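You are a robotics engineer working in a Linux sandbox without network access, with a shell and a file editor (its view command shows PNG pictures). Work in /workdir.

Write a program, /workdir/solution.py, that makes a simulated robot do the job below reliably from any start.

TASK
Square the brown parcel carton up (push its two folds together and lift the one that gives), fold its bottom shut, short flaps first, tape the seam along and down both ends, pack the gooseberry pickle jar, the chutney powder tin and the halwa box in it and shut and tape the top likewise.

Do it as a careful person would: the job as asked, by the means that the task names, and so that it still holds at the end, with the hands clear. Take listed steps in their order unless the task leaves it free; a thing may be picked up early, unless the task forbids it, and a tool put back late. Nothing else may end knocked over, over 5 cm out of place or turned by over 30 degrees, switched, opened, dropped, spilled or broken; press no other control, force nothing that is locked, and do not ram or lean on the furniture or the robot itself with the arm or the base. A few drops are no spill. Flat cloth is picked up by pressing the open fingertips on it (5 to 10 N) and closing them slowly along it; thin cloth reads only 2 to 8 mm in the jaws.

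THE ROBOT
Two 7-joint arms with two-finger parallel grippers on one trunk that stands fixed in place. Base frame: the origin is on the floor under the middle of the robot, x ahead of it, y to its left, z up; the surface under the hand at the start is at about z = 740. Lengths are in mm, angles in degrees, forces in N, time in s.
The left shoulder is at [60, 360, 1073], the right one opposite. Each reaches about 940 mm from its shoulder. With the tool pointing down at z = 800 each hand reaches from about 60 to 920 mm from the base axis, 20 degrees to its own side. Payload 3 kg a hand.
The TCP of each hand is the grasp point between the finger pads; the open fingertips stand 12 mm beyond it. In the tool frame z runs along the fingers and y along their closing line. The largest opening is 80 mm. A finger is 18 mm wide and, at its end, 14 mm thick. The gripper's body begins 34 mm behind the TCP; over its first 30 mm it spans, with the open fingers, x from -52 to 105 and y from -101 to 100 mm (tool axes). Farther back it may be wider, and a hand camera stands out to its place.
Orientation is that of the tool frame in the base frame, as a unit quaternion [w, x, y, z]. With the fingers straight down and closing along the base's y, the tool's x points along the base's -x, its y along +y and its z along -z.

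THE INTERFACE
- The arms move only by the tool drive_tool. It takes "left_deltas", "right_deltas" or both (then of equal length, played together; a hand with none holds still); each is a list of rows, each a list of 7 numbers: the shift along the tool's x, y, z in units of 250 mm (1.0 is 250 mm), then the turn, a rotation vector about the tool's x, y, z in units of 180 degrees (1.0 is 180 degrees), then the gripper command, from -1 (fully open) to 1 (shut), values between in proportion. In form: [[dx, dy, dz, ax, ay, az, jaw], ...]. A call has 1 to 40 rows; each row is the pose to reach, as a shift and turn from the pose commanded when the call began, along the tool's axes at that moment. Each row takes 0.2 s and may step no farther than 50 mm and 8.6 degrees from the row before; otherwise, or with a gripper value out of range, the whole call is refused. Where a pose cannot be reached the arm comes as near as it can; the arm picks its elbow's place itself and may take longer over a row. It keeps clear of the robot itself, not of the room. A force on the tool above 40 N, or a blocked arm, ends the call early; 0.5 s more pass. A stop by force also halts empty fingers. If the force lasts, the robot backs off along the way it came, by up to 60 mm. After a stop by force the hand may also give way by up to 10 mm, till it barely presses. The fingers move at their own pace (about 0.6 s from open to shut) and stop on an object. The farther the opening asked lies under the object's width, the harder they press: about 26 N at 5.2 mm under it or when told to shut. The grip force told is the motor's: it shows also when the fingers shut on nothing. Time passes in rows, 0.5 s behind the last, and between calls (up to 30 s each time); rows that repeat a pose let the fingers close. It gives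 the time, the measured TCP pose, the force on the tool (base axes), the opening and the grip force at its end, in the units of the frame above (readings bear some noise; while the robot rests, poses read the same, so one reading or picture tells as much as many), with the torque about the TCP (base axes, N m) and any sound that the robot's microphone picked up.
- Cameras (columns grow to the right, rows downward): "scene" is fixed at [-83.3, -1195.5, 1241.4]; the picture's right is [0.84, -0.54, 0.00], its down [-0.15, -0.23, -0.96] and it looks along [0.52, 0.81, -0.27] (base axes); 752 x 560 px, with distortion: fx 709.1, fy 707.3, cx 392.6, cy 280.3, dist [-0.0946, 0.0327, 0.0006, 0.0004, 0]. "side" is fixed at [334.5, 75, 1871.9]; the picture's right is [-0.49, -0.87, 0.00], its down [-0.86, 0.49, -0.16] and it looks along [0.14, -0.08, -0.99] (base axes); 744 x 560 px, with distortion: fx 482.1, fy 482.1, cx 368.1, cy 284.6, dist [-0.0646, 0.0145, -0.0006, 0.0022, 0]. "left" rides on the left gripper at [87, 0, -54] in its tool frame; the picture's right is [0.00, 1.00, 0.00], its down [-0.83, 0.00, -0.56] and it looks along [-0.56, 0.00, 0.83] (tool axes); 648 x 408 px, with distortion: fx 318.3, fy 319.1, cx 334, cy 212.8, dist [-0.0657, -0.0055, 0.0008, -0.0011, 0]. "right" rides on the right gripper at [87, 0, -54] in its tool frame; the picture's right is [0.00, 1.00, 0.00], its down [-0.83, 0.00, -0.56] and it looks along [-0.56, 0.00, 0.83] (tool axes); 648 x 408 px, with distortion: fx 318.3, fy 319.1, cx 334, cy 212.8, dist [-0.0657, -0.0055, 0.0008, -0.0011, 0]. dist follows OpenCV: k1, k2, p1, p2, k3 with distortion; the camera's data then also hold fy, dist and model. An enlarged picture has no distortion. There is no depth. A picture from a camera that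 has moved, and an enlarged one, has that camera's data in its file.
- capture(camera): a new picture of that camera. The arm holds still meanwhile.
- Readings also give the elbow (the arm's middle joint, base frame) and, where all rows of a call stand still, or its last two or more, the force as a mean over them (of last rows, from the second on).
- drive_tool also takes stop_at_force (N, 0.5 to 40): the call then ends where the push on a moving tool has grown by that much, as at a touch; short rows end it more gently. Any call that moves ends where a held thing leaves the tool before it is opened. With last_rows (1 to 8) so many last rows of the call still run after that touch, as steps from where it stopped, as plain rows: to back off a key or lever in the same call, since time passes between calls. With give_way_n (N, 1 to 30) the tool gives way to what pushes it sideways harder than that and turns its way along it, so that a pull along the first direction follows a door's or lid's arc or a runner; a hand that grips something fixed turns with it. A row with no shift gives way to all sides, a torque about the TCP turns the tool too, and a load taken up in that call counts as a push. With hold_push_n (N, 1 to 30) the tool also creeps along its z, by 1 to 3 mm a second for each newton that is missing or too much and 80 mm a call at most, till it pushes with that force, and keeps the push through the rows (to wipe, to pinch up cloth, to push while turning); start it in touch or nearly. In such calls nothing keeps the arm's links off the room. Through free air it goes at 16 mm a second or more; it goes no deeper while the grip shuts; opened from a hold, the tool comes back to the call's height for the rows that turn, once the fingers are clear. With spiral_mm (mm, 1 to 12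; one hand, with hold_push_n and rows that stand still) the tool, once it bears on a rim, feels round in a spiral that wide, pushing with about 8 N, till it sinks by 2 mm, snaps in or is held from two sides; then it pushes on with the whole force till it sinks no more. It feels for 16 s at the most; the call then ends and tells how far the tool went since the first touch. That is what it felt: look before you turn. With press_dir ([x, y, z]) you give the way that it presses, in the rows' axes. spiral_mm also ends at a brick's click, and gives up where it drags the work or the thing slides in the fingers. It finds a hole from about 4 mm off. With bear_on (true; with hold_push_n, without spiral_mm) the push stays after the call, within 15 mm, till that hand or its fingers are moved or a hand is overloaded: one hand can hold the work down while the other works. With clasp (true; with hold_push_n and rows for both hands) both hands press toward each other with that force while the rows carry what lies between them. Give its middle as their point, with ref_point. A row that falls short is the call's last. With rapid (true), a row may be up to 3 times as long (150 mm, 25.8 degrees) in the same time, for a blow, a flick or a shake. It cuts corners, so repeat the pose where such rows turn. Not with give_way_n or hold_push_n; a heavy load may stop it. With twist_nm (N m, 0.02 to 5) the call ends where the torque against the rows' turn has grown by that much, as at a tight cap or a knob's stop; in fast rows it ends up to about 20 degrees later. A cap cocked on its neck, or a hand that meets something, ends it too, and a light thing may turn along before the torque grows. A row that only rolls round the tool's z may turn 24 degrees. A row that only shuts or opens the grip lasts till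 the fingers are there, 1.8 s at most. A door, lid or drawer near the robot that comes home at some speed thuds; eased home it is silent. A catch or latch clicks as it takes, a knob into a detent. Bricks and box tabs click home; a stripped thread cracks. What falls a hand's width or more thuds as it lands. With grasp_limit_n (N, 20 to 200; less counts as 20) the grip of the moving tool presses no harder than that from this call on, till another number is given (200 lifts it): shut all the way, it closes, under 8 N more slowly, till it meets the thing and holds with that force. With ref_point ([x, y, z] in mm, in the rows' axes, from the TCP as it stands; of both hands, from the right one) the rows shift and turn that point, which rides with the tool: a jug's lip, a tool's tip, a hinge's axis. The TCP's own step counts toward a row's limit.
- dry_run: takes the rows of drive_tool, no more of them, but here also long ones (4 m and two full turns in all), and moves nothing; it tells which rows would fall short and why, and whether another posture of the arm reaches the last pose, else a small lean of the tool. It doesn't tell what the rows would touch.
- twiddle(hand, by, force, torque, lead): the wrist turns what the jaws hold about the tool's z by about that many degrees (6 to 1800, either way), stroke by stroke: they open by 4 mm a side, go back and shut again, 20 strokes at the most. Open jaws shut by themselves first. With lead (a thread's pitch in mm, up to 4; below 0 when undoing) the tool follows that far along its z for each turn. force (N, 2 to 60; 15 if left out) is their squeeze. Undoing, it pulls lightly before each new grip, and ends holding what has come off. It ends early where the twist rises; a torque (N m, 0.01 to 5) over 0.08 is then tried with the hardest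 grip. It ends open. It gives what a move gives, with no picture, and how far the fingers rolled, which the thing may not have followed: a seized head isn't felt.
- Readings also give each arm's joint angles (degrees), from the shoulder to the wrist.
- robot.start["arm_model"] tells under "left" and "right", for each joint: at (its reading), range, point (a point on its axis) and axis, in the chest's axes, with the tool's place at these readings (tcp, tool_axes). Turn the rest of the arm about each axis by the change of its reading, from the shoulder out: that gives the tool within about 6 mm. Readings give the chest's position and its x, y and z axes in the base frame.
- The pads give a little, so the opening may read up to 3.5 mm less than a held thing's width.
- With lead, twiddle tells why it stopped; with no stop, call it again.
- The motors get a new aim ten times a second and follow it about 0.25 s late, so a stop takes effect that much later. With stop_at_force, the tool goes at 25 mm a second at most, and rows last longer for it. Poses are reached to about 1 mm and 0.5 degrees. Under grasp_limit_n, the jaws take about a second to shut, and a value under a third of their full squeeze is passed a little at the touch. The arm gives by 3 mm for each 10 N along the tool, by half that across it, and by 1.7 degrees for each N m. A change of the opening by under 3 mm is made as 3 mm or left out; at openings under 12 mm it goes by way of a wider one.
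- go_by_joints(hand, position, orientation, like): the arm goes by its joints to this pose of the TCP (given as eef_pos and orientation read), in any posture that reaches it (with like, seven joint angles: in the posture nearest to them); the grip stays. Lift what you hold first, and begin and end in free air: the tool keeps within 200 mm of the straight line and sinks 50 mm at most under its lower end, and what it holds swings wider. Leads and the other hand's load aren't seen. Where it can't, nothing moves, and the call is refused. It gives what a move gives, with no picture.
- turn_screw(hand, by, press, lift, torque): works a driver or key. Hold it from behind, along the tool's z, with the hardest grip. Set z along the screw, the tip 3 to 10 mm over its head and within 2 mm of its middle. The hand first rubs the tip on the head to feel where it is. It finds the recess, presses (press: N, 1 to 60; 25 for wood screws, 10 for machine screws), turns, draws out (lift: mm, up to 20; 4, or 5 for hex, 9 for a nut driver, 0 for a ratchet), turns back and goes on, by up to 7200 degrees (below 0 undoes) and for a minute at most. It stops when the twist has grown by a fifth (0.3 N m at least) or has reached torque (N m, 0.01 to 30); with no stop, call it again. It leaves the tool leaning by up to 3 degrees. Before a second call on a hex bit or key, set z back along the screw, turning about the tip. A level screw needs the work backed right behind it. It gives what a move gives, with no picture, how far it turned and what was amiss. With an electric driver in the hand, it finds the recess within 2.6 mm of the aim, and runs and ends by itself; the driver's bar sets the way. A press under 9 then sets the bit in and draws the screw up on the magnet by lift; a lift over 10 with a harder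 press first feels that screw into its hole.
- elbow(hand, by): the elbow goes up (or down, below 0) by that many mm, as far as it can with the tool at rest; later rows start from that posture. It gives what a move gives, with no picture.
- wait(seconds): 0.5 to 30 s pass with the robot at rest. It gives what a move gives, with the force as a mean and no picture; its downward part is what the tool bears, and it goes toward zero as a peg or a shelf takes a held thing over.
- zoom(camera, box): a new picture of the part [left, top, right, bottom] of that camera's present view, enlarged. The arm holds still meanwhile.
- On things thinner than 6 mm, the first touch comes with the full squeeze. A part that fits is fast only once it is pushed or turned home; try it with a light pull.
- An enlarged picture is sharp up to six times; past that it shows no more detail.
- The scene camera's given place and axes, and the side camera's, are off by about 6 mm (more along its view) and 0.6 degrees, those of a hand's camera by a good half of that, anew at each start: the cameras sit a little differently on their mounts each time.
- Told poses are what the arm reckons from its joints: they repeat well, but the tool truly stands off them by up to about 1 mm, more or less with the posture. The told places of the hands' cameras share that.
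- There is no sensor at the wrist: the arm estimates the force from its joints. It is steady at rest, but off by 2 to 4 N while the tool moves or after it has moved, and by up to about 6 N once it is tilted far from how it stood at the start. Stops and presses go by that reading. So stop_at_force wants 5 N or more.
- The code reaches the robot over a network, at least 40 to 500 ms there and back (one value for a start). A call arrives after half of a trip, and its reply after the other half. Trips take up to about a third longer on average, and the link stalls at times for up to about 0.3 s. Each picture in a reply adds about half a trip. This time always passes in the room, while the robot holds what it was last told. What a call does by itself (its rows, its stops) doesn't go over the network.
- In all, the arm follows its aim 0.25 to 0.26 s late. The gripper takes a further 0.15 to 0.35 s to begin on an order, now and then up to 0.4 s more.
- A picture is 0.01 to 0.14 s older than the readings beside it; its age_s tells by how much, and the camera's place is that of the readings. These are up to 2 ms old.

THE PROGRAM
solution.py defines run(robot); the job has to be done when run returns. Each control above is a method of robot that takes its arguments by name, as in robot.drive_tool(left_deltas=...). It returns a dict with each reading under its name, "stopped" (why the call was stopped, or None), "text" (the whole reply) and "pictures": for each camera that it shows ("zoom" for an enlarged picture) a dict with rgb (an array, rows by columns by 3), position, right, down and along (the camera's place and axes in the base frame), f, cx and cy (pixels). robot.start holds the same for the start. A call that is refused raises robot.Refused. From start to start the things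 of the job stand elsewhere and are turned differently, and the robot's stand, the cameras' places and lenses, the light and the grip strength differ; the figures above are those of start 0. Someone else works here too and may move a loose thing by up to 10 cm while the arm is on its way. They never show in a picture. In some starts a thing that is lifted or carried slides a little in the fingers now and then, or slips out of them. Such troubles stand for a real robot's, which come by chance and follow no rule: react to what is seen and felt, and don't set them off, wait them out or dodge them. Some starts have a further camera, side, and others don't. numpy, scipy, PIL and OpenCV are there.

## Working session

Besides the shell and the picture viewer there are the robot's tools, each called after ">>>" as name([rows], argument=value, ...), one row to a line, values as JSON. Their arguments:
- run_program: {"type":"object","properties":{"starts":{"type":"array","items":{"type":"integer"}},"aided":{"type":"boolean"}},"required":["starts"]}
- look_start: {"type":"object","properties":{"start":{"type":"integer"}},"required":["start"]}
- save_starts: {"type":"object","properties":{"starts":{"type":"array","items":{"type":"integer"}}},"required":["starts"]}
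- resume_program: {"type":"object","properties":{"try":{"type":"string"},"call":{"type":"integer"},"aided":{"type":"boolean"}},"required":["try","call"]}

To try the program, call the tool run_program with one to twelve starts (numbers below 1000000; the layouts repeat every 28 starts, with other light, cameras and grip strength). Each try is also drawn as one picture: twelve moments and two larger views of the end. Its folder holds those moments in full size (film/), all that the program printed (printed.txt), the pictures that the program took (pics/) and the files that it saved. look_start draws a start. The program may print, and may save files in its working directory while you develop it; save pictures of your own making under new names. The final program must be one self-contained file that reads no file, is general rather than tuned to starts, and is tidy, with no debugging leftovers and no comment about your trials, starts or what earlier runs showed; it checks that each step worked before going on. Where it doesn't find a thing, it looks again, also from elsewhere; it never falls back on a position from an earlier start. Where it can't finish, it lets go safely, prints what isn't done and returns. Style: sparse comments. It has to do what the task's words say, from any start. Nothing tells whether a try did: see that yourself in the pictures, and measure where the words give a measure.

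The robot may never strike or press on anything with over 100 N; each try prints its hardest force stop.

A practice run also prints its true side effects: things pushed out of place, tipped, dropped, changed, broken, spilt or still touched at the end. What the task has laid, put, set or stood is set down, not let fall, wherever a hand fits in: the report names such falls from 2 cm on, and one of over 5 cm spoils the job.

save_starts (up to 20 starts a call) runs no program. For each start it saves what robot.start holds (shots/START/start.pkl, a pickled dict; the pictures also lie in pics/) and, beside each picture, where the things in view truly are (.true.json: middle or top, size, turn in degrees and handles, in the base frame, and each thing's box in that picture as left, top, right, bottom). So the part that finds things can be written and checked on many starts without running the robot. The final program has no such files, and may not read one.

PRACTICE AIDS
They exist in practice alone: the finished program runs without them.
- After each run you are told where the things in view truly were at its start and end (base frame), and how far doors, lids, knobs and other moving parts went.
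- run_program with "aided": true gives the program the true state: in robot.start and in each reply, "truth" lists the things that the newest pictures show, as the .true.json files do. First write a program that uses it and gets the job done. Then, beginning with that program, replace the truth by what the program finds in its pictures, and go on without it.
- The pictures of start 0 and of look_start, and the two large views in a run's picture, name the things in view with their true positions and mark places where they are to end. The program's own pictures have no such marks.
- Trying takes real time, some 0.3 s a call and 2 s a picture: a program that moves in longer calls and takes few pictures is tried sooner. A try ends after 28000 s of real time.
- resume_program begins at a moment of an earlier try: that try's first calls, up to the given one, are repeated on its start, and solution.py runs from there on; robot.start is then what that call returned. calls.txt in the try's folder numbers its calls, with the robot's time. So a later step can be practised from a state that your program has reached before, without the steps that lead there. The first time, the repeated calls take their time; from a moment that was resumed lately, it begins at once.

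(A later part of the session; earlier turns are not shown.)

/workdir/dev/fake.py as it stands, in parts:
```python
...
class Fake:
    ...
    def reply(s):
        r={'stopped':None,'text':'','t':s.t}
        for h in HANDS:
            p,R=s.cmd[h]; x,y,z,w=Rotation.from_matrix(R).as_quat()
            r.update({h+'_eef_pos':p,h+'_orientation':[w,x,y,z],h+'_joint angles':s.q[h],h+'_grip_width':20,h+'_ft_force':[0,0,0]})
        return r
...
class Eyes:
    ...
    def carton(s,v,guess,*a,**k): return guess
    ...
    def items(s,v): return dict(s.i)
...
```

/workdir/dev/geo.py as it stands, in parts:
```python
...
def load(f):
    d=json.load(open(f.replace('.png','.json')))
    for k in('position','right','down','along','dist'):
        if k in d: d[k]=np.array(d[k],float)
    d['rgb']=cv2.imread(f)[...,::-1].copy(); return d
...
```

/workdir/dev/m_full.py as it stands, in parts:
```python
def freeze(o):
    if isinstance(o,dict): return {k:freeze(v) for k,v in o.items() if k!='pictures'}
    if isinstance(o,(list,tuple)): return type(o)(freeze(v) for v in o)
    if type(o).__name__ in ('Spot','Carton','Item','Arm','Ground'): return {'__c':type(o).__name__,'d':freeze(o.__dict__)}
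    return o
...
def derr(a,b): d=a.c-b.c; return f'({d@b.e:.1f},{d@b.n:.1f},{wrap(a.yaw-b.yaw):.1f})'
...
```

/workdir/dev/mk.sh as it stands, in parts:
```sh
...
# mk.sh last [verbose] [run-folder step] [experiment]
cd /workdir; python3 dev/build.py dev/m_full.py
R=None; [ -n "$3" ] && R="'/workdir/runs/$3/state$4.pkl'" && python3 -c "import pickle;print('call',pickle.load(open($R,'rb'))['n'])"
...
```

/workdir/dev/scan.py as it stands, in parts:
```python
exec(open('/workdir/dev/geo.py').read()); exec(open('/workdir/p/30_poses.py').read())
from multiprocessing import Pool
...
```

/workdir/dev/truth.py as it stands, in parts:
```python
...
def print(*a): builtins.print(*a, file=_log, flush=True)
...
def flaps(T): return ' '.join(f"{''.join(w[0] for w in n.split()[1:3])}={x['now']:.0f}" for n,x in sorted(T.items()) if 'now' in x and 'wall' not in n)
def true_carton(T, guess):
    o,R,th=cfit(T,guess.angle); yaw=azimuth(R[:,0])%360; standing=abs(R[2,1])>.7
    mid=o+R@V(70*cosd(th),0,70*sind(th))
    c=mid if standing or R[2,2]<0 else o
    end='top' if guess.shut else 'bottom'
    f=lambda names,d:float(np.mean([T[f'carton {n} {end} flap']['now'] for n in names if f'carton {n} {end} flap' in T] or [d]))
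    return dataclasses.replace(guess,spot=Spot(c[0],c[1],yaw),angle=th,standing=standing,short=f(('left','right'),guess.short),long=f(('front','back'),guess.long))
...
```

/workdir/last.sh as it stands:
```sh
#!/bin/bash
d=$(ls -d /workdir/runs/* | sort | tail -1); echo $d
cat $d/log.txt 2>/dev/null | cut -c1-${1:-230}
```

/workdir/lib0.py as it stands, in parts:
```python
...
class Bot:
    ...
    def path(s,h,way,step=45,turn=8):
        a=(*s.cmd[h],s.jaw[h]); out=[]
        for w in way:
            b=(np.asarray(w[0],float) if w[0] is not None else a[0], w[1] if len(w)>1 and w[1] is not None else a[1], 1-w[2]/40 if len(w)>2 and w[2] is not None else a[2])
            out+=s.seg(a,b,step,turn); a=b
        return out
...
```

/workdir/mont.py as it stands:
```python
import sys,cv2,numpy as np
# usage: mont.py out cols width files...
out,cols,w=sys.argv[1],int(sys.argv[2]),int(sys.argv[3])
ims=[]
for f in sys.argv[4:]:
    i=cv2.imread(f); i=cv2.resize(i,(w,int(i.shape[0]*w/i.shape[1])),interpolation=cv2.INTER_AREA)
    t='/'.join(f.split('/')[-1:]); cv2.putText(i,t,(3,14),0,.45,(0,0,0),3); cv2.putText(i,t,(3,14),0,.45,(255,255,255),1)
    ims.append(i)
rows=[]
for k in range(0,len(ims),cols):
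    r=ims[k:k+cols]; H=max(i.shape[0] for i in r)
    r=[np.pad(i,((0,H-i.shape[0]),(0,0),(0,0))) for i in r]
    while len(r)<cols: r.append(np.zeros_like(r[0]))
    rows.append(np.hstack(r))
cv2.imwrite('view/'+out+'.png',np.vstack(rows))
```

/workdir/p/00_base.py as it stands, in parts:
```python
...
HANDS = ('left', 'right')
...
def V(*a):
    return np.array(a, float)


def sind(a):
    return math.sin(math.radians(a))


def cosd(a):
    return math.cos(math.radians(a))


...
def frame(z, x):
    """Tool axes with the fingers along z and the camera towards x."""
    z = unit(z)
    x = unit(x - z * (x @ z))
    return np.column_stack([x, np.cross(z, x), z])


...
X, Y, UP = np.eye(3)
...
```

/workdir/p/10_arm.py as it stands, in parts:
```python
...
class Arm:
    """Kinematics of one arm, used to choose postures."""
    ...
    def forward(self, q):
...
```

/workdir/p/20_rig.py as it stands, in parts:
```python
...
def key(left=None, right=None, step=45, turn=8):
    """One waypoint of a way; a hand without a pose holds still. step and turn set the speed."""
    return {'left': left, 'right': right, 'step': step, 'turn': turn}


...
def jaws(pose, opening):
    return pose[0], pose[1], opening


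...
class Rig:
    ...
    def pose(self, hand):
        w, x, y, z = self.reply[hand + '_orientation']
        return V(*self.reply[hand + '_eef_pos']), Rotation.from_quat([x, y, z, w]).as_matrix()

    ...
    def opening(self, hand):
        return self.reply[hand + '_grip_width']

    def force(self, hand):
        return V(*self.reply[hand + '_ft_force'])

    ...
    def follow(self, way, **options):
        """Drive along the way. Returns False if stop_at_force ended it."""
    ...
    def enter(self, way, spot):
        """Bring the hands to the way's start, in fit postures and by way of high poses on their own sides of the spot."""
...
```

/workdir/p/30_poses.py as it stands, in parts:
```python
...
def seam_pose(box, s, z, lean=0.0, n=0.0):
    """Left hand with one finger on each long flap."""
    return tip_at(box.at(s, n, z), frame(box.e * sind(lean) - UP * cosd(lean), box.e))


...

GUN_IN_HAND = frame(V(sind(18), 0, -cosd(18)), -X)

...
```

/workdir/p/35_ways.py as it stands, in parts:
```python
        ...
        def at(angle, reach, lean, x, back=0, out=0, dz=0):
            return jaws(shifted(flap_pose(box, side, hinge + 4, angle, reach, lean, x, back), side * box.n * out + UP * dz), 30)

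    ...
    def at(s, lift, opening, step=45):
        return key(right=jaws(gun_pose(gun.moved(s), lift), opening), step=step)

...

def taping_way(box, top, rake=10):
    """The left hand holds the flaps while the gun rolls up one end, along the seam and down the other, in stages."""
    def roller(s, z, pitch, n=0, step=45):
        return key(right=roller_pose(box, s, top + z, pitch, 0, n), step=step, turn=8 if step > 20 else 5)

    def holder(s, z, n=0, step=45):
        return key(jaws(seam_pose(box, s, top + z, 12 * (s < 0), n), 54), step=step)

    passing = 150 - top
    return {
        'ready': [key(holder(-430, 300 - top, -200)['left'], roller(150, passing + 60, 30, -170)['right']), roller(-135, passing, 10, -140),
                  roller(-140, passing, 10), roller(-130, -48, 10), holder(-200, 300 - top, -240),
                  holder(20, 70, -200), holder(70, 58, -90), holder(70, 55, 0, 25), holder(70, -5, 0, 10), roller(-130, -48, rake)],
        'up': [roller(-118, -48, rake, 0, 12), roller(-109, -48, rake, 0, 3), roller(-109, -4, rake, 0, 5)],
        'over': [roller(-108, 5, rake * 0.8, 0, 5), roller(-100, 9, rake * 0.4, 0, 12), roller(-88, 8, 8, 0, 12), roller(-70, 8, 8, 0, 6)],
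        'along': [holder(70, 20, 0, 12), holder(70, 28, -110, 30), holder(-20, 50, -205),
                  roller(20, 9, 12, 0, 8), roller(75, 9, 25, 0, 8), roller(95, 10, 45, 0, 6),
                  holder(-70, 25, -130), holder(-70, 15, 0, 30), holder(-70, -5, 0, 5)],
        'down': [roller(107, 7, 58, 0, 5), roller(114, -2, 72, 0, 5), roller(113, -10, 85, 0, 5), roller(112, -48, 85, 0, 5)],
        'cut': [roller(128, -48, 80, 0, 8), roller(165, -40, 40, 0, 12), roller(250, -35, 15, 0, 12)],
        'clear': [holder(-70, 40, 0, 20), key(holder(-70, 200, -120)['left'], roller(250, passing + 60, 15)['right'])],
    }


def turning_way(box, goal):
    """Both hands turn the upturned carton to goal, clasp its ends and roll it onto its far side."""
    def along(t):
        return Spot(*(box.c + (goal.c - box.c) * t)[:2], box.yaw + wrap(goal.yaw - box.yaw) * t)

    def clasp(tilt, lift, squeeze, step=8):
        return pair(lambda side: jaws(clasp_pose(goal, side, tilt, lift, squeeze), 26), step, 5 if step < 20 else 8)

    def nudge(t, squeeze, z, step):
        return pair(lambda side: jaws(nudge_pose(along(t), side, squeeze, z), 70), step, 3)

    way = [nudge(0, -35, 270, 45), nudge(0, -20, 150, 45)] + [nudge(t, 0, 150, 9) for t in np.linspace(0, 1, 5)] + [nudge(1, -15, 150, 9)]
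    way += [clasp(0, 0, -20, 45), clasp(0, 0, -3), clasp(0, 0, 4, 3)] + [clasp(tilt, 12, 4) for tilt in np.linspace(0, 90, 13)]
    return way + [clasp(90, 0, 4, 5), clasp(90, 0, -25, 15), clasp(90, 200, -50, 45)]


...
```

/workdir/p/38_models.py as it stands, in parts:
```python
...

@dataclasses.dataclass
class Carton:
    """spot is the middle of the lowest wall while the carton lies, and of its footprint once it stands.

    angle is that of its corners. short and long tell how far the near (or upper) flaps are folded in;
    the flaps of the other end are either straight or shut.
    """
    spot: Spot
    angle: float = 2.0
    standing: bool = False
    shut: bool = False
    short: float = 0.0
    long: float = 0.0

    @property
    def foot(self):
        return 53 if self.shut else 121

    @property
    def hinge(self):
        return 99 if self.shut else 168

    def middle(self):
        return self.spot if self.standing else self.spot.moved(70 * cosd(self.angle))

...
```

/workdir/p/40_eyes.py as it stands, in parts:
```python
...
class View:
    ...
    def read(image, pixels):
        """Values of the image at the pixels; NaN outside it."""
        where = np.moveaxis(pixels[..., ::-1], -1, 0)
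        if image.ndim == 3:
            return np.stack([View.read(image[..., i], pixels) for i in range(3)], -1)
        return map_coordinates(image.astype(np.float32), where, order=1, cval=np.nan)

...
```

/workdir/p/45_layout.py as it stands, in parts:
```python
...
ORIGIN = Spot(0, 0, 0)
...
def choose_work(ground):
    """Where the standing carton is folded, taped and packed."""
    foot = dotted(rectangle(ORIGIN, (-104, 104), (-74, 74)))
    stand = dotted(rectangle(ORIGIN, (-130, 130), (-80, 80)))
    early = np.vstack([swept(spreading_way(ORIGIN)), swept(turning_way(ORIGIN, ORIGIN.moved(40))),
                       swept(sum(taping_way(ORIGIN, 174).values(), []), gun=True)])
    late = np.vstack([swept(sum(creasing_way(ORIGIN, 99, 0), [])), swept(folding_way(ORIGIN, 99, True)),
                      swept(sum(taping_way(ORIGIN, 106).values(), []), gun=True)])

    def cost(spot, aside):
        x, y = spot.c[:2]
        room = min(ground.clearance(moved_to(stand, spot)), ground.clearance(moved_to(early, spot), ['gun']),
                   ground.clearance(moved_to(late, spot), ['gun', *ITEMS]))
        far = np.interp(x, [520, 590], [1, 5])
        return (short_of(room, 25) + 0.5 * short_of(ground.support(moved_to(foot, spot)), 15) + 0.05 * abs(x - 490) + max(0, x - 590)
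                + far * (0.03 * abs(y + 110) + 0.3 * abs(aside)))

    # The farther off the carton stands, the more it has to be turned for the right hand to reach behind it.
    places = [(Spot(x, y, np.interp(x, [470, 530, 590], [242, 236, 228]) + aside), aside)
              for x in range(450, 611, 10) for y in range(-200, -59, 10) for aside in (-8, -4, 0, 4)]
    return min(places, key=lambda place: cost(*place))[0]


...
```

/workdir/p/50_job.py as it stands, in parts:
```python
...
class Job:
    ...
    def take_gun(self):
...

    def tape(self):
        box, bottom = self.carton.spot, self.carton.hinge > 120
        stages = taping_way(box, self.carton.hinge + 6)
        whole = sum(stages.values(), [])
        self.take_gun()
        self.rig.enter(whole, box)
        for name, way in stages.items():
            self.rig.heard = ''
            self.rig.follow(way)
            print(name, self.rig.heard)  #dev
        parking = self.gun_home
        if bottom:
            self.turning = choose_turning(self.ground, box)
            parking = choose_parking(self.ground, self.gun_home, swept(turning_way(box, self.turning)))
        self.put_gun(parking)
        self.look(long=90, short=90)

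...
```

```bash
cd /workdir; ls runs | tail -30; ls runs/073_start21 runs/073_start21/pics | head -70; cat dev/truth.py; python3 -c "
import json
t=json.load(open('shots/21/pics/000_side.true.json')) if __import__('os').path.exists('shots/21/pics/000_side.true.json') else None
print(json.dumps(t)[:3500])"
```

```text
046_start21
047_start21
048_start21
049_start21
050_start21
051_start21
052_start21
053_start21
054_start21
055_start21
056_start21
057_start21
059_start11
059_start17
059_start6
059_start9
060_start21
061_start21
062_start21
063_start21
064_start21
065_start21
066_start21
067_start21
068_start21
069_start21
070_start21
071_start21
072_start21
073_start21
runs/073_start21:
calls.txt
film
film.png
log.txt
pics
printed.txt
qlog.pkl
shots2.pkl
solution.py
state7.pkl
state8.pkl
stateR.pkl

runs/073_start21/pics:
081_right.json
081_right.png
085_right.json
085_right.png
089_right.json
089_right.png
100_right.json
100_right.png
101_side.json
101_side.png
103_right.json
103_right.png
105_right.json
105_right.png
107_right.json
107_right.png
109_right.json
109_right.png
111_right.json
111_right.png
113_right.json
113_right.png
115_right.json
115_right.png
117_right.json
117_right.png
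119_right.json
119_right.png
121_right.json
121_right.png
124_right.json
124_right.png
126_right.json
126_right.png


# ---- dev: truth-backed eyes
import pickle, builtins, os, sys, time, traceback
np.set_printoptions(precision=1, suppress=True, linewidth=200)
_log = open('log.txt', 'w')
def print(*a): builtins.print(*a, file=_log, flush=True)
def tdict(t): return {x['name'].replace('brown parcel ', ''): x for x in t}
def cfit(T, th=None):
    w=[x['now'] if 'back' not in n else 180-x['now'] for n,x in T.items() if 'wall' in n]
    th=w[0] if w else (th or 90); d=140*V(cosd(th),0,sind(th)); n=V(-sind(th),0,cosd(th)); A,B=V(-100,0,0),V(100,0,0)
    M={'left wall':A+d,'right wall':B,'back wall':B+d}; P,Q=[],[]
    for e,g in(('bottom',-1),('top',1)):
        M.update({f'front {e} flap':V(0,51*g,-1.3),f'back {e} flap':d+V(0,51*g,1.9),f'left {e} flap':A+d/2+1.7*n+V(0,47*g,0),f'right {e} flap':B+d/2-1.7*n+V(0,47*g,0)})
    for k,v in M.items():
        if 'carton '+k in T:
            x=T['carton '+k]; P.append(v); Q.append(x['pivot'])
            if 'wall' in k: P.append(v+V(0,-100,0)); Q.append(V(*x['pivot'])+100*V(*x['axis']))
    if 'carton' in T: P.append(V(0,0,-1.3)); Q.append(T['carton']['centre'])
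    P,Q=np.array(P,float),np.array(Q,float)
    R=Rotation.align_vectors(Q-Q.mean(0),P-P.mean(0))[0].as_matrix()
    return Q.mean(0)-R@P.mean(0),R,th
def flaps(T): return ' '.join(f"{''.join(w[0] for w in n.split()[1:3])}={x['now']:.0f}" for n,x in sorted(T.items()) if 'now' in x and 'wall' not in n)
def true_carton(T, guess):
    o,R,th=cfit(T,guess.angle); yaw=azimuth(R[:,0])%360; standing=abs(R[2,1])>.7
    mid=o+R@V(70*cosd(th),0,70*sind(th))
    c=mid if standing or R[2,2]<0 else o
    end='top' if guess.shut else 'bottom'
    f=lambda names,d:float(np.mean([T[f'carton {n} {end} flap']['now'] for n in names if f'carton {n} {end} flap' in T] or [d]))
    return dataclasses.replace(guess,spot=Spot(c[0],c[1],yaw),angle=th,standing=standing,short=f(('left','right'),guess.short),long=f(('front','back'),guess.long))
def sp(s): return f'({s.c[0]:.1f},{s.c[1]:.1f},{s.yaw:.1f})'
def cs(c): return f'{sp(c.spot)} th{c.angle:.0f} {"up" if c.standing else "ly"} s{c.short:.0f} l{c.long:.0f}'
def true_ground(ground,T,edge):
    P=ground.points(); ground.table=ground.distance((P[...,0]>edge)&(P[...,1]>-770)&(P[...,1]<520))
    g=T['blue tape gun']; gun=Spot(*g['centre'][:2],g['yaw']); ground.mark('gun',58,gun_outlines(gun))
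    b=T['food board']; ground.mark('board',8,[rectangle(Spot(*b['centre'][:2],b['yaw']),(-55,55),(-135,135))])
    far=P[...,0]>edge+np.where(P[...,1]<-200,385,420)
    ground.things['far']=130,ground.distance(far); ground.things['high']=270,ground.distance(far&(P[...,1]<-200))+80
    items={}
    for n in ITEMS:
        x=T[n]; s=Spot(*x['centre'][:2],x['yaw']); items[n]=Item(s,x['foot_top_z'][1]-740,x['size'][1])
        ground.mark(n,items[n].top,[rectangle(s,(-40,40),(-20,20)) if 'box' in n else circle(s.c,27.5)])
    return gun,items
{"time_s": 0.0, "things": [{"name": "brown parcel carton", "centre": [490.0, -10.0, 742.0], "size": [200.0, 101.0, 4.0], "yaw": -90.0, "tilt": 0, "foot_top_z": [740.0, 743.0]}, {"name": "gooseberry pickle jar", "centre": [606.0, 249.0, 782.0], "size": [54.0, 54.0, 68.0], "yaw": 59.0, "tilt": 0, "foot_top_z": [748.0, 816.0], "box": [523, 349, 556, 382]}, {"name": "brown parcel carton inside", "top": [445.0, -10.0, 813.0], "size": [188.0, 128.0], "yaw": -90.0}, {"name": "chutney powder tin", "centre": [529.0, 295.0, 783.0], "size": [55.0, 55.0, 70.0], "yaw": 59.0, "tilt": 0, "foot_top_z": [748.0, 818.0], "box": [541, 310, 576, 345]}, {"name": "halwa box", "centre": [452.0, 341.0, 778.0], "size": [80.0, 40.0, 60.0], "yaw": 59.0, "tilt": 0, "foot_top_z": [748.0, 808.0], "box": [551, 271, 601, 313]}, {"name": "brown parcel carton back wall", "centre": [490.0, -150.0, 751.0], "moves": "turns", "axis": [-1.0, 0.0, 0.0], "pivot": [490.0, -250.0, 749.0], "now": 178.0, "shut_open": [90.0, 0.0], "box": [291, 294, 390, 343]}, {"name": "brown parcel carton left wall", "centre": [490.0, 20.0, 748.0], "moves": "turns", "axis": [-1.0, 0.0, 0.0], "pivot": [490.0, -50.0, 749.0], "now": 2.0, "shut_open": [90.0, 0.0], "box": [387, 295, 457, 340]}, {"name":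 "brown parcel carton back bottom flap", "centre": [404.0, -150.0, 751.0], "handles": [[376.0, -182.0, 751.0]], "moves": "turns", "axis": [0.0, -1.0, 0.0], "pivot": [439.0, -150.0, 751.0], "now": 0.0, "shut_open": [90.0, 0.0], "box": [294, 265, 386, 296]}, {"name": "brown parcel carton right wall", "centre": [490.0, -180.0, 744.0], "moves": "turns", "axis": [-1.0, 0.0, 0.0], "pivot": [490.0, -110.0, 743.0], "now": 2.0, "shut_open": [90.0, 0.0]}, {"name": "brown parcel carton front bottom flap", "centre": [404.0, -10.0, 742.0], "handles": [[376.0, 22.0, 742.0]], "moves": "turns", "axis": [0.0, 1.0, 0.0], "pivot": [439.0, -10.0, 742.0], "now": 0.0, "shut_open": [90.0, 0.0], "box": [386, 264, 450, 295]}, {"name": "brown parcel carton back top flap", "centre": [576.0, -150.0, 751.0], "handles": [[604.0, -150.0, 751.0]], "moves": "turns", "axis": [0.0, 1.0, 0.0], "pivot": [541.0, -150.0, 751.0], "now": 0.0, "shut_open": [90.0, 0.0], "box": [293, 340, 388, 376]}, {"name": "brown parcel carton left bottom flap", "centre": [408.0, 20.0, 748.0], "handles": [[380.0, -2.0, 749.0]], "moves": "turns", "axis": [0.0, -1.0, 0.03], "pivot": [443.0, 20.0, 748.0], "now": 0.0, "shut_open": [90.0, 0.0], "box": [388, 265, 452, 296]}, {"name": "brown parcel carton front top flap", "centre": [576.0, -10.0, 742.0], "handles": [[604.0, -10.0, 742.0]], "moves": "turns", "axis": [0.0, -1.0, 0.0], "pivot": [541.0, -10.0, 742.0], "now": 0.0, "shut_open": [90.0, 0.0], "box": [361, 342, 457, 376]}, {"name": "brown parcel carton right bottom flap", "centre": [408.0, -180.0, 744.0], "handles": [[380.0, -158.0, 743.0]], "moves": "turns", "axis": [0.0, 1.0, -0.03], "pivot": [443.0, -180.0, 744.0], "now": -0.0, "shut_open": [90.0, 0.0]}, {"name": "brown parcel carton left top flap", "centre": [572.0, 20.0,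 748.0], "handles": [[600.0, 20.0, 748.0]], "moves": "turns", "axis": [0.0, 1.0, -0.03], "pivot": [537.0, 20.0, 748.0], "now": 0.0, "shut_open": [90.0, 0.0], "box": [390, 338, 457, 373]}, {"name": "food board", "centre": [529.0, 295.0, 744.0], "size": [110.0, 270.0, 8.0], "yaw": 59.0, "tilt": 0, "foot_top_z": [740.0, 748.0], "box": [501, 269, 603, 402]}]}
```

View /workdir/start0/pics/000_scene.png

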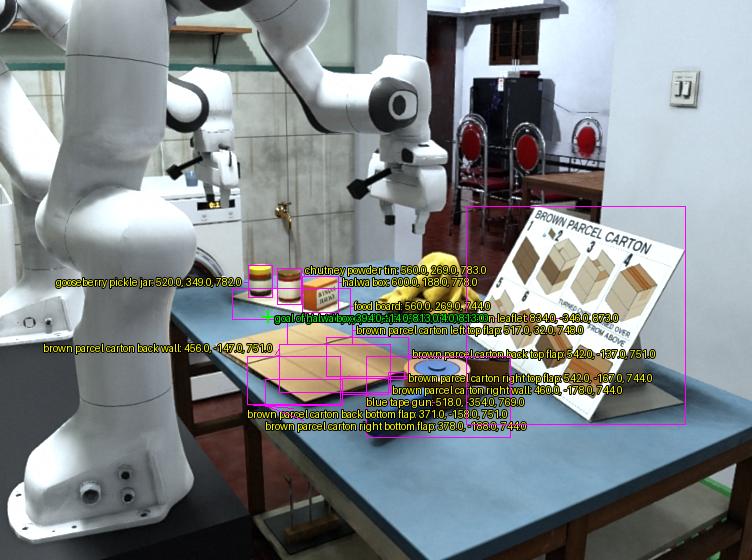

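```bash
cd /workdir; python3 mont.py a 2 640 runs/073_start21/pics/085_right.png runs/073_start21/pics/089_right.png runs/073_start21/pics/100_right.png runs/073_start21/pics/101_side.png; ls runs/073_start21/film
```

```text
00_177s.png
01_177s.png
02_189s.png
03_189s.png
04_200s.png
05_200s.png
06_213s.png
07_213s.png
08_226s.png
09_226s.png
10_228s.png
11_228s.png
```

View /workdir/view/a.png

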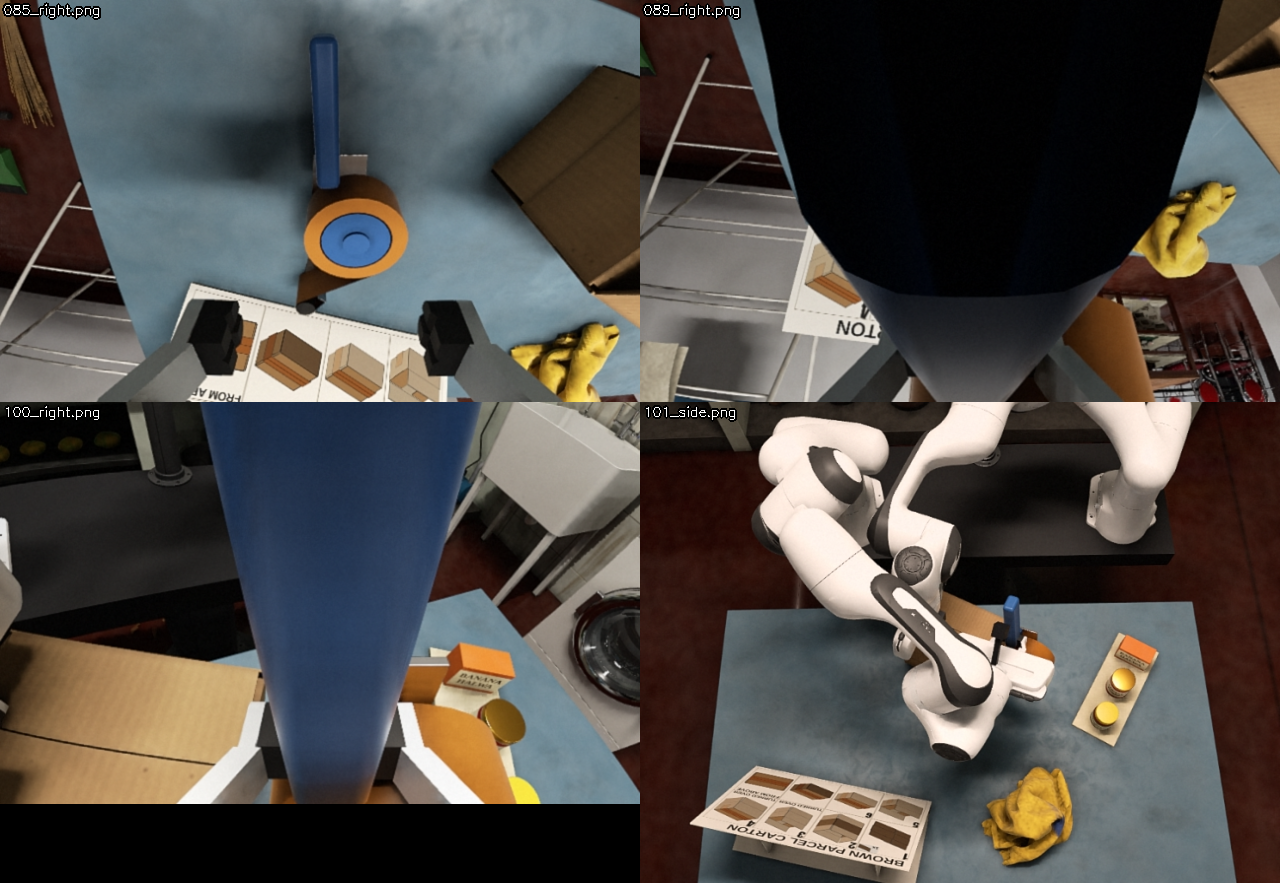

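```bash
cd /workdir; cat dev/s11.py; cat > dev/g1.py <<'E'
import sys,pickle,glob
src=''.join(open(f).read() for f in sorted(glob.glob('/workdir/p/*.py'))); exec(src)
np.set_printoptions(precision=1,suppress=True,linewidth=200)
run=sys.argv[1]
st=pickle.load(open(f'/workdir/runs/{run}/state7.pkl','rb')); arm=Arm(st['start'],'right')
Q=pickle.load(open(f'/workdir/runs/{run}/qlog.pkl','rb'))
prev=None
for name,k,r in Q[:14]:
    q=V(*r['right_joint angles'])
    if name=='go_by_joints' and k['hand']=='right':
        print('  path',[round(float((arm.forward(x)[1]@GUN_IN_HAND.T)[2,2]),2) for x in np.linspace(prev,q,8)])
    p,R=arm.forward(q)[:2]; G=R@GUN_IN_HAND.T
    print(name,k.get('hand',''),len(k.get('right_deltas',[])),q.round(),p.round(),'up in gun axes',(G[2]*100).round())
    prev=q
E
python3 dev/g1.py 073_start21
```

```text
exec(open('/workdir/dev/fake.py').read().split("if __name__")[0])
VERB=1;BAD=1;LAST=int(sys.argv[2]); FIRST=int(sys.argv[3]) if len(sys.argv)>3 else LAST
_p=Rig.postures; _f=Rig.faults
def postures(s,hand,track):
    r=_p(s,hand,track); A=s.arms[hand]
    if s.robot.step>=FIRST:
        builtins.print(' ',hand,'now',s.joints(hand).round().astype(int))
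        for w,qs,ch in r:
            M=np.array([np.minimum(q-A.low,A.high-q) for q in qs]); k,j=np.unravel_index(M.argmin(),M.shape)
            builtins.print(f'    {w:.0f} {"J" if ch else "-"} {qs[0].round().astype(int)} m{A.follow(qs[0],track)[1]:.0f} j{j+1}@{k}/{len(qs)} room{s.room(hand,qs):.0f}')
    return r
def faults(s,way):
    r=_f(s,way)
    if s.robot.step>=FIRST: builtins.print('faults',[{h:q.round().astype(int) for h,q in d.items()} for d in r],s.robot.j[-20:])
    return r
Rig.postures,Rig.faults=postures,faults
builtins.print(one(int(sys.argv[1])).split('\n')[-1])
drive_tool  14 [-64. -41.  57. 154.  40.  59. -46.] [ 433. -410.  989.] up in gun axes [-31.   0.  95.]
drive_tool  19 [-130.  -34.  137.  142.  109.   22. -100.] [ 498. -402.  769.] up in gun axes [  0.  -0. 100.]
drive_tool  17 [-63. -46.  49. 145.  49.  60. -52.] [ 494. -403. 1099.] up in gun axes [ -0.   0. 100.]
go_by_joints left 0 [-63. -46.  49. 145.  49.  60. -52.] [ 494. -404. 1099.] up in gun axes [ -0.  -0. 100.]
go_by_joints left 0 [-63. -46.  49. 145.  49.  60. -52.] [ 494. -403. 1099.] up in gun axes [ -0.  -0. 100.]
  path [1.0, 0.98, 0.93, 0.84, 0.72, 0.58, 0.42, 0.24]
go_by_joints right 0 [-33. -25.  24. 148.  52. 111. -27.] [ 334. -226. 1094.] up in gun axes [-54.  81.  24.]
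  path [0.24, 0.22, 0.19, 0.16, 0.12, 0.08, 0.04, -0.0]
go_by_joints right 0 [-36. -30.  23. 150.  27. 132. -18.] [ 215. -293. 1116.] up in gun axes [-87.  49.  -0.]
drive_tool  3 [-31. -34.  28. 152.  41. 131. -11.] [ 214. -221. 1116.] up in gun axes [-86.  51.   0.]
drive_tool  40 [-11.  44.  46.  86.  31.  99.  48.] [ 511.   19. 1045.] up in gun axes [-98.  18.   0.]
drive_tool  4 [-12.  43.  46.  89.  31.  99.  46.] [ 506.    8. 1045.] up in gun axes [-98.  18.   0.]
drive_tool  2 [-13.  42.  46.  89.  32. 100.  46.] [ 505.    4. 1045.] up in gun axes [-98.  18.   0.]
drive_tool  1 [-13.  42.  46.  90.  32. 100.  46.] [ 503.    1. 1045.] up in gun axes [-98.  18.  -0.]
drive_tool  1 [-13.  41.  46.  91.  32. 100.  45.] [ 502.   -1. 1045.] up in gun axes [-98.  18.  -0.]
drive_tool  1 [-14.  41.  46.  91.  32. 100.  45.] [ 500.   -3. 1045.] up in gun axes [-98.  19.  -0.]
```

```bash
cd /workdir; python3 - <<'E'
import re
s=open('p/30_poses.py').read()
a=s.index("GUN_IN_HAND =")
s=s[:a]+'''@dataclasses.dataclass
class Hold:
    """How the gun sits in the hand: the fingers' tilt against the roll's axis, and the roller's place along and above them."""
    tilt: float = 18.0
    along: float = 172.5
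    above: float = 0.0

    @property
    def tool(self):
        return frame(V(sind(self.tilt), 0, -cosd(self.tilt)), -X)

    @property
    def roller(self):
        return V(self.along, -33, self.above)


def roller_pose(box, hold, s, z, pitch, n=0.0):
    """Right hand holding the gun with its roller across the seam; pitch 0 has the handle above the roller."""
    x = -UP * cosd(pitch) - box.e * sind(pitch)
    gun = np.column_stack([x, np.cross(box.n, x), box.n])
    return box.at(s, n, z) - gun @ hold.roller, gun @ hold.tool


'''
open('p/30_poses.py','w').write(s)
s=open('p/35_ways.py').read()
a=s.index("def taping_way"); b=s.index("def turning_way")
s=s[:a]+'''def taping_way(box, top, hold, rake=10):
    """The left hand holds the flaps while the gun rolls up one end, along the seam and down the other, in stages."""
    def roller(s, z, pitch, n=0, step=45):
        return key(right=roller_pose(box, hold, s, top + z, pitch, n), step=step, turn=8 if step > 20 else 5)

    def holder(s, z, n=0, step=45, opening=54):
        return key(jaws(seam_pose(box, s, top + z, 12 * (s < 0), n), opening), step=step)

    passing = 150 - top
    # The fingers close as they descend, so that they keep their places on the turning flaps.
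    landing = [holder(70, 44 * cosd(a) - 1, 0, 3, 144 - 88 * sind(a)) for a in range(50, 91, 8)]
    return {
        'ready': [key(holder(-430, 300 - top, -200, 45, 76)['left'], roller(150, passing + 60, 30, -170)['right']), roller(-135, passing, 10, -140),
                  roller(-140, passing, 10), roller(-130, -48, 10), holder(-200, 300 - top, -240, 45, 76),
                  holder(20, 70, -200, 45, 76), holder(70, 58, -90, 45, 76), holder(70, 55, 0, 25, 76), holder(70, 32, 0, 8, 76), *landing,
                  holder(70, -5, 0, 3), roller(-130, -48, rake)],
        'up': [roller(-118, -48, rake, 0, 12), roller(-109, -48, rake, 0, 3), roller(-109, -4, rake, 0, 5)],
        'over': [roller(-108, 5, rake * 0.8, 0, 5), roller(-100, 9, rake * 0.4, 0, 12), roller(-88, 8, 8, 0, 12), roller(-70, 8, 8, 0, 6)],
        'along': [holder(70, 20, 0, 12), holder(70, 28, -110, 30), holder(-20, 50, -205),
                  roller(20, 9, 12, 0, 8), roller(75, 9, 25, 0, 8), roller(95, 10, 45, 0, 6),
                  holder(-70, 25, -130), holder(-70, 15, 0, 30), holder(-70, -5, 0, 5)],
        'down': [roller(107, 7, 58, 0, 5), roller(114, -2, 72, 0, 5), roller(113, -10, 85, 0, 5), roller(112, -48, 85, 0, 5)],
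        'cut': [roller(128, -48, 80, 0, 8), roller(165, -40, 40, 0, 12), roller(250, -35, 15, 0, 12)],
        'clear': [holder(-70, 40, 0, 20), key(holder(-70, 200, -120)['left'], roller(250, passing + 60, 15)['right'])],
    }


'''+s[b:]
open('p/35_ways.py','w').write(s)
for f in('p/45_layout.py','p/50_job.py'):
    s=open(f).read()
    s=s.replace("taping_way(ORIGIN, 174)","taping_way(ORIGIN, 174, Hold())").replace("taping_way(ORIGIN, 106)","taping_way(ORIGIN, 106, Hold())").replace("taping_way(box, self.carton.hinge + 6)","taping_way(box, self.carton.hinge + 6, Hold())")
    open(f,'w').write(s)
s=open('dev/m_full.py').read()
s=s.replace("('Spot','Carton','Item','Arm','Ground')","('Spot','Carton','Item','Arm','Ground','Hold')")
s+='''
def true_hold(job):
    x=job.rig.robot.fresh.get('blue tape gun')
    if not x or not x.get('handles'): return None
    p,R=job.rig.pose('right'); c,h=R.T@(V(*x['centre'])-p),R.T@(V(*x['handles'][0])-p)
    d=c-h; tilt=math.degrees(math.atan2(d[2],-d[0])); H=Hold(tilt); g=H.tool@c
    H.along,H.above=g[0]+143.5,g[2]; H.y=(g[1],(H.tool@h)[1]); return H
def hs(H): return H and f'hold({H.tilt:.1f},{H.along:.1f},{H.above:.1f})'+(f' y{V(*H.y)}' if hasattr(H,'y') else '')
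def loc(job,H):
    p,R=job.rig.pose('right'); b=job.carton.spot; d=p+R@H.tool.T@H.roller-b.c; return f'({d@b.e:.0f},{d@b.n:.0f},{d[2]-job.carton.hinge-6:.0f})'
def st(job,tag,cams=('right',)):
    b=job.carton.spot; rig=job.rig; px=rig.robot; T=V(*rig.reply['right_torque'])@b.n; w=rig.opening('right'); F={h:V(rig.force(h)@b.e,rig.force(h)@b.n,rig.force(h)[2]) for h in HANDS}; px.fresh={}
    for c in cams: px.capture(camera=c)
    try: t=true_carton(px.fresh,job.carton); o=f'{derr(t.spot,b)} {flaps({k:v for k,v in px.fresh.items() if ("back " in k or "front " in k) and ("top" in k)==job.carton.shut})}'
    except Exception: o=''
    H=true_hold(job); px.shots[-1]['hold']=freeze(H)
    print(f"  #{px.n} {tag} R{loc(job,H or Hold())} FR{F['right']} FL{F['left']} T{T:.2f} w{w:.1f} {hs(H)} {o} {rig.heard.replace('heard: ','')}"); rig.heard=''
    return H
def keep(job,name,step):
    rig=job.rig
    pickle.dump(dict(step=step,n=rig.robot.n,start=freeze(rig.robot.start),mounts=job.eyes.mounts,job=freeze({k:v for k,v in job.__dict__.items() if k not in('rig','eyes')}),rig=freeze({k:getattr(rig,k) for k in('aim','load')})),open(f'state{name}.pkl','wb'))
'''
open('dev/m_full.py','w').write(s)
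open('dev/x.py','w').write('''
def tape(self):
    box=self.carton.spot; rig=self.rig; top=self.carton.hinge+6
    stages=taping_way(box,top,Hold()); whole=sum(stages.values(),[])
    self.take_gun(); st(self,'lifted'); rig.enter(whole,box); H=st(self,'entered')
    rig.follow(taping_way(box,top,H)['ready']); H=st(self,'ready',('right','side'))
    keep(self,'R',7)
    for s,z in ((-130,-48),(-118,-48),(-114,-48),(-111,-48),(-108,-48),(-105,-48),(-102,-48),(-102,-40),(-102,-32),(-102,-24),(-102,-16),(-102,-8),(-125,-8)):
        rig.follow([key(right=roller_pose(box,H,s,top+z,10),step=4)]); st(self,(s,z))
Job.tape=tape
''')
E
grep -n GUN_IN_HAND p/*.py dev/*.py; dev/mk.sh 7 None 069_start21 7 dev/x.py
```

```text
dev/g1.py:11:        print('  path',[round(float((arm.forward(x)[1]@GUN_IN_HAND.T)[2,2]),2) for x in np.linspace(prev,q,8)])
dev/g1.py:12:    p,R=arm.forward(q)[:2]; G=R@GUN_IN_HAND.T
1578 lines
call 58
```

>>> resume_program(try="069_start21", call=58, aided=true)

```text
start 21: the program ran to its end; ended at 233 s after 45 calls; force stops 0; side effects: parcel back bottom is still touched; parcel front bottom is still touched; parcel gun is still touched; picture: runs/074_start21/film.png
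truly, at the start (base frame, mm): brown parcel carton middle [490.0, -10.0, 742.0], turned -90.0 degrees; gooseberry pickle jar middle [606.0, 249.0, 782.0], turned 59.0 degrees; brown parcel carton inside top [445.0, -10.0, 813.0], turned -90.0 degrees; chutney powder tin middle [529.0, 295.0, 783.0], turned 59.0 degrees; halwa box middle [452.0, 341.0, 778.0], turned 59.0 degrees; brown parcel carton back wall middle [490.0, -150.0, 751.0], turned to 178.0 degrees (shut 90.0, open 0.0); brown parcel carton left wall middle [490.0, 20.0, 748.0], turned to 2.0 degrees (shut 90.0, open 0.0); brown parcel carton back bottom flap middle [404.0, -150.0, 751.0], turned to 0.0 degrees (shut 90.0, open 0.0); brown parcel carton right wall middle [490.0, -180.0, 744.0], turned to 2.0 degrees (shut 90.0, open 0.0); brown parcel carton front bottom flap middle [404.0, -10.0, 742.0], turned to 0.0 degrees (shut 90.0, open 0.0); brown parcel carton back top flap middle [576.0, -150.0, 751.0], turned to 0.0 degrees (shut 90.0, open 0.0); brown parcel carton left bottom flap middle [408.0, 20.0, 748.0], turned to 0.0 degrees (shut 90.0, open 0.0); brown parcel carton front top flap middle [576.0, -10.0, 742.0], turned to 0.0 degrees (shut 90.0, open 0.0); brown parcel carton right bottom flap middle [408.0, -180.0, 744.0], turned to -0.0 degrees (shut 90.0, open 0.0); brown parcel carton left top flap middle [572.0, 20.0, 748.0], turned to 0.0 degrees (shut 90.0, open 0.0); food board middle [529.0, 295.0, 744.0], turned 59.0 degrees
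truly, at the end (base frame, mm): brown parcel carton middle [390.0, -70.0, 861.0], turned -114.0 degrees; gooseberry pickle jar middle [606.0, 249.0, 782.0], turned 59.0 degrees; brown parcel carton inside top [456.0, -100.0, 906.0], turned -114.0 degrees; chutney powder tin middle [529.0, 295.0, 783.0], turned 59.0 degrees; halwa box middle [452.0, 341.0, 778.0], turned 59.0 degrees; brown parcel carton right bottom flap middle [428.0, -164.0, 908.0], turned to 89.7 degrees (shut 90.0, open 0.0); blue tape gun middle [519.0, 33.0, 1057.0], turned 60.0 degrees; brown parcel carton right wall middle [412.0, -196.0, 861.0], turned to 87.2 degrees (shut 90.0, open 0.0); brown parcel carton back bottom flap middle [486.0, -121.0, 912.0], turned to 89.9 degrees (shut 90.0, open 0.0); brown parcel carton front bottom flap middle [423.0, -85.0, 912.0], turned to 90.0 degrees (shut 90.0, open 0.0); brown parcel carton back wall middle [518.0, -136.0, 861.0], turned to 92.8 degrees (shut 90.0, open 0.0); brown parcel carton left bottom flap middle [480.0, -42.0, 908.0], turned to 89.7 degrees (shut 90.0, open 0.0); brown parcel carton right top flap middle [412.0, -196.0, 779.0], turned to 0.0 degrees (shut 90.0, open 0.0); brown parcel carton back top flap middle [517.0, -135.0, 775.0], turned to 1.5 degrees (shut 90.0, open 0.0); brown parcel carton front top flap middle [391.0, -71.0, 775.0], turned to 1.5 degrees (shut 90.0, open 0.0); brown parcel carton left wall middle [497.0, -10.0, 861.0], turned to 87.2 degrees (shut 90.0, open 0.0)
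truly, parts that move: brown parcel carton back wall turns from 90 (shut) to 0 (open) degrees: 178 at the start, 92.7 to 178 on the way, 92.8 at the end; brown parcel carton left wall turns from 90 (shut) to 0 (open) degrees: 2 at the start, 2 to 87.3 on the way, 87.2 at the end; brown parcel carton back bottom flap turns from 90 (shut) to 0 (open) degrees: 0 at the start, 0 to 89.9 on the way, 89.9 at the end; brown parcel carton right wall turns from 90 (shut) to 0 (open) degrees: 2 at the start, 2 to 87.3 on the way, 87.2 at the end; brown parcel carton front bottom flap turns from 90 (shut) to 0 (open) degrees: 0 at the start, 0 to 90 on the way, 90 at the end; brown parcel carton back top flap turns from 90 (shut) to 0 (open) degrees: 0 at the start, 0 to 1.8 on the way, 1.5 at the end; brown parcel carton left bottom flap turns from 90 (shut) to 0 (open) degrees: 0 at the start, 0 to 89.7 on the way, 89.7 at the end; brown parcel carton front top flap turns from 90 (shut) to 0 (open) degrees: 0 at the start, 0 to 1.7 on the way, 1.5 at the end
```

```bash
cd /workdir; ./last.sh 200
```

```text
/workdir/runs/074_start21
== 7 tape the bottom #58 t0 real0
gun 0.9876295924186707 0.8709677419354839
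  #62 gun (521.0,-381.3,9.5) (0.7,-1.4,-0.5)
  #65 lifted R(189,323,182) FR[ 0.2  0.3 -5.2] FL[-1.5  0.3 -1.4] T0.01 w22.0 hold(18.4,174.1,-0.9) y[17.4 -0.4] (1.1,-0.8,-0.1) bb=52 fb=49 
   #66 dry left hand would fall short: row 12, 13, 14, 15, 16, 17, 18, 19, 20, 21, 22, 23, 24, 25 (row 12: joint 3, 7 at its end (1 is at the shoulder); short by 66.0 mm and 4.0 degrees; another postu
   #67 t199 go_by left 0 L[-0.5 -1.6  1.5] 30 R[-0.4 -1.2 -3.4] 22   q[-47. -10.  55. 135.  10.  80.  28.]
   #68 t200 go_by left 0 L[-0.6  1.  -1.5] 30 R[-0.6 -0.8 -4. ] 22   q[-44. -30.  33. 139.  26.  76.  42.]
   #69 t202 go_by right 0 L[-0.3  1.4  0.7] 30 R[ 0.8  0.3 -6.2] 22   q[-34. -28.  22. 149.  40. 121. -22.]
   #70 t203 go_by right 0 L[-0.1 -0.3  0.9] 30 R[ 0.4  1.1 -5.5] 22   q[-33. -30.  20. 150.  27. 132. -18.]
  #73 entered R(150,-170,36) FR[-0.8 -0.9 -6.4] FL[ 0.1 -0.7  0.8] T0.06 w22.0 hold(18.5,172.9,-0.4) y[17.  -0.1] (1.0,-0.9,-0.1) bb=52 fb=49 
  #77 ready R(-131,2,-47) FR[-1.2 -2.3 -4.7] FL[-0.1  0.9 10.7] T0.11 w22.0 hold(18.6,173.8,0.1) y[17.4 -0.2] (1.0,-1.1,-0.2) bb=90 fb=90 
  #79 (-130, -48) R(-131,1,-46) FR[-1.2 -2.  -5.1] FL[-0.3  0.9 10.6] T0.14 w22.0 hold(18.6,173.2,-0.3) y[17.3 -0.3] (1.0,-1.1,-0.2) bb=90 fb=90 
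  #81 (-118, -48) R(-118,4,-46) FR[-2.4 -1.7 -5.2] FL[-0.1  0.7 10.7] T0.15 w22.0 hold(17.9,173.7,0.2) y[16.9 -0.2] (1.0,-1.1,-0.2) bb=90 fb=90 
  #83 (-114, -48) R(-116,2,-46) FR[-2.5 -0.9 -4.8] FL[-0.1  0.2 10.9] T0.29 w22.0 hold(18.7,173.5,0.1) y[16.8 -0.1] (1.0,-1.1,-0.2) bb=90 fb=90 
  #85 (-111, -48) R(-115,3,-45) FR[-3.5 -1.3 -5.1] FL[-0.2 -1.2 10.7] T0.65 w22.0 hold(18.5,173.2,-0.2) y[17.1  0.2] (1.1,-1.0,-0.1) bb=90 fb=90 
  #87 (-108, -48) R(-113,3,-46) FR[-4.2 -1.9 -5.3] FL[ 0.2 -0.4 10.6] T0.73 w22.0 hold(18.3,173.2,0.2) y[18.1 -0.8] (1.1,-1.1,-0.1) bb=90 fb=90 
  #89 (-105, -48) R(-110,3,-46) FR[-4.9 -1.1 -5.4] FL[ 0.3 -0.6 10.6] T0.66 w22.4 hold(18.1,173.4,-0.7) y[18.5 -1.7] (1.0,-1.0,-0.1) bb=90 fb=90 
  #91 (-102, -48) R(-107,5,-45) FR[-4.6 -1.5 -5.6] FL[-0.5 -0.3  9.5] T0.76 w22.8 hold(17.7,173.5,0.3) y[18.8 -2.8] (1.2,-1.0,-0.0) bb=90 fb=90 
  #93 (-102, -40) R(-106,5,-37) FR[-3.8  0.1 -6.3] FL[-0.5 -0.2  9.3] T0.89 w22.8 hold(17.8,172.6,-0.5) y[19.3 -2.8] (1.2,-1.0,-0.1) bb=90 fb=90 
  #95 (-102, -32) R(-106,3,-30) FR[-3.6  0.2 -5.8] FL[-0.4 -0.4  9.1] T0.66 w22.8 hold(18.4,172.9,-0.3) y[18.8 -2.7] (1.2,-1.0,-0.0) bb=90 fb=90 
  #97 (-102, -24) R(-106,2,-22) FR[-3.9 -0.4 -4.7] FL[ 0.  -0.5  9.5] T0.65 w22.8 hold(18.7,172.9,-0.2) y[19.1 -3.3] (1.2,-1.0,-0.0) bb=90 fb=90 
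  #99 (-102, -16) R(-106,4,-14) FR[-3.4 -0.7 -7.3] FL[ 0.  -0.1  9.3] T0.69 w22.8 hold(17.9,173.1,-0.6) y[18.8 -3. ] (1.2,-1.0,-0.0) bb=90 fb=90 
  #101 (-102, -8) R(-106,3,-6) FR[-3.9 -0.7 -8. ] FL[-0.2 -0.7  9.4] T0.64 w22.8 hold(18.3,173.1,-0.6) y[18.7 -2.8] (1.2,-1.0,-0.0) bb=90 fb=90 
  #103 (-125, -8) R(-125,4,-7) FR[ 0.7 -0.4 -5.9] FL[-0.6 -1.1  9.3] T0.21 w22.0 hold(18.1,174.8,0.0) y[17.3 -0.2] (1.1,-1.0,-0.1) bb=90 fb=90 
== end #103 t233 real118
```

```bash
cd /workdir; ls runs/074_start21/film; python3 - <<'E'
from PIL import Image
im=Image.open('/workdir/runs/074_start21/film.png'); print(im.size)
import glob
for f in sorted(glob.glob('/workdir/runs/074_start21/film/*'))[-3:]: print(f,Image.open(f).size)
E
cat gun.py | head -40; python3 mont.py a 2 752 runs/074_start21/film/08* runs/074_start21/film/09*
```

```text
00_177s.png
01_177s.png
02_189s.png
03_189s.png
04_200s.png
05_200s.png
06_215s.png
07_215s.png
08_226s.png
09_226s.png
10_233s.png
11_233s.png
(1280, 1000)
/workdir/runs/074_start21/film/09_226s.png (640, 400)
/workdir/runs/074_start21/film/10_233s.png (640, 400)
/workdir/runs/074_start21/film/11_233s.png (640, 400)
def toolM(al,cam=1):
    x=V(-cosd(al),0,-sind(al))*cam; z=V(sind(al),0,-cosd(al)); return np.column_stack([x,np.cross(z,x),z])
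def gunpose(roller,t,psi,M):
    gx=-UP*cosd(psi)-t*sind(psi); gz=np.cross(UP,t); G=np.column_stack([gx,np.cross(gz,gx),gz])
    return roller-G@V(188.5,-33,0),G@M
def gstate(b,tag,cam='right'):
    T=truth(b.r.capture(camera=cam)); p,R=b.pose('right'); s=''
    for n,x in T.items():
        if 'tape gun' in n:
            s+=f" c{R.T@(V(*x['centre'])-p)} h{R.T@(V(*x['handles'][0])-p)}"
        elif 'tape' in n: s+=f" {n} { {k:v for k,v in x.items() if k not in('name','box')} }"
    L=b.last; snd=[l for l in L['text'].split('\n') if 'sound' in l or 'heard' in l]
    print(tag,p,'F',b.F('right'),'T',L['right_torque'],'w',L['right_grip_width'],L['right_grasp_force'],s,snd,(L['stopped'] or '')[:60])
def sounds(b): return [l for l in b.last['text'].split('\n') if not l.startswith(('left_','right_','t:','chest','truth')) and len(l)<200]
def fetch_gun(b):
    b.go(right=[(V(500,-400,1050),DOWN)])
    T=truth(b.r.capture(camera='right')); g=T['blue tape gun']
    G=rot(UP,g['yaw']); o=V(*g['centre'])
    p=o+G@V(-47,-17.5,0); R=frame(-UP,-G[:,0])
    b.go(right=[(p+UP*100,R,60),(p,)]); b.go(right=[(None,None,0)]*3)
    b.go(right=[(p+UP*60,)],step=10); b.go(right=[(p+UP*330,)],step=25); gstate(b,'lifted')
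    return p,R
def st(b,e,tag):
    n=np.cross(UP,e); F=b.F('right'); L=b.F('left'); print(tag,'R',V(F@e,F@n,F[2]),'L',V(L@e,L@n,L[2]),'T',round(V(*b.last['right_torque'])@n,2),b.last['right_grip_width'],[l for l in b.last['text'].split('\n') if 'heard' in l],b.last['stopped'])
    return 'snap' in b.last['text']
```

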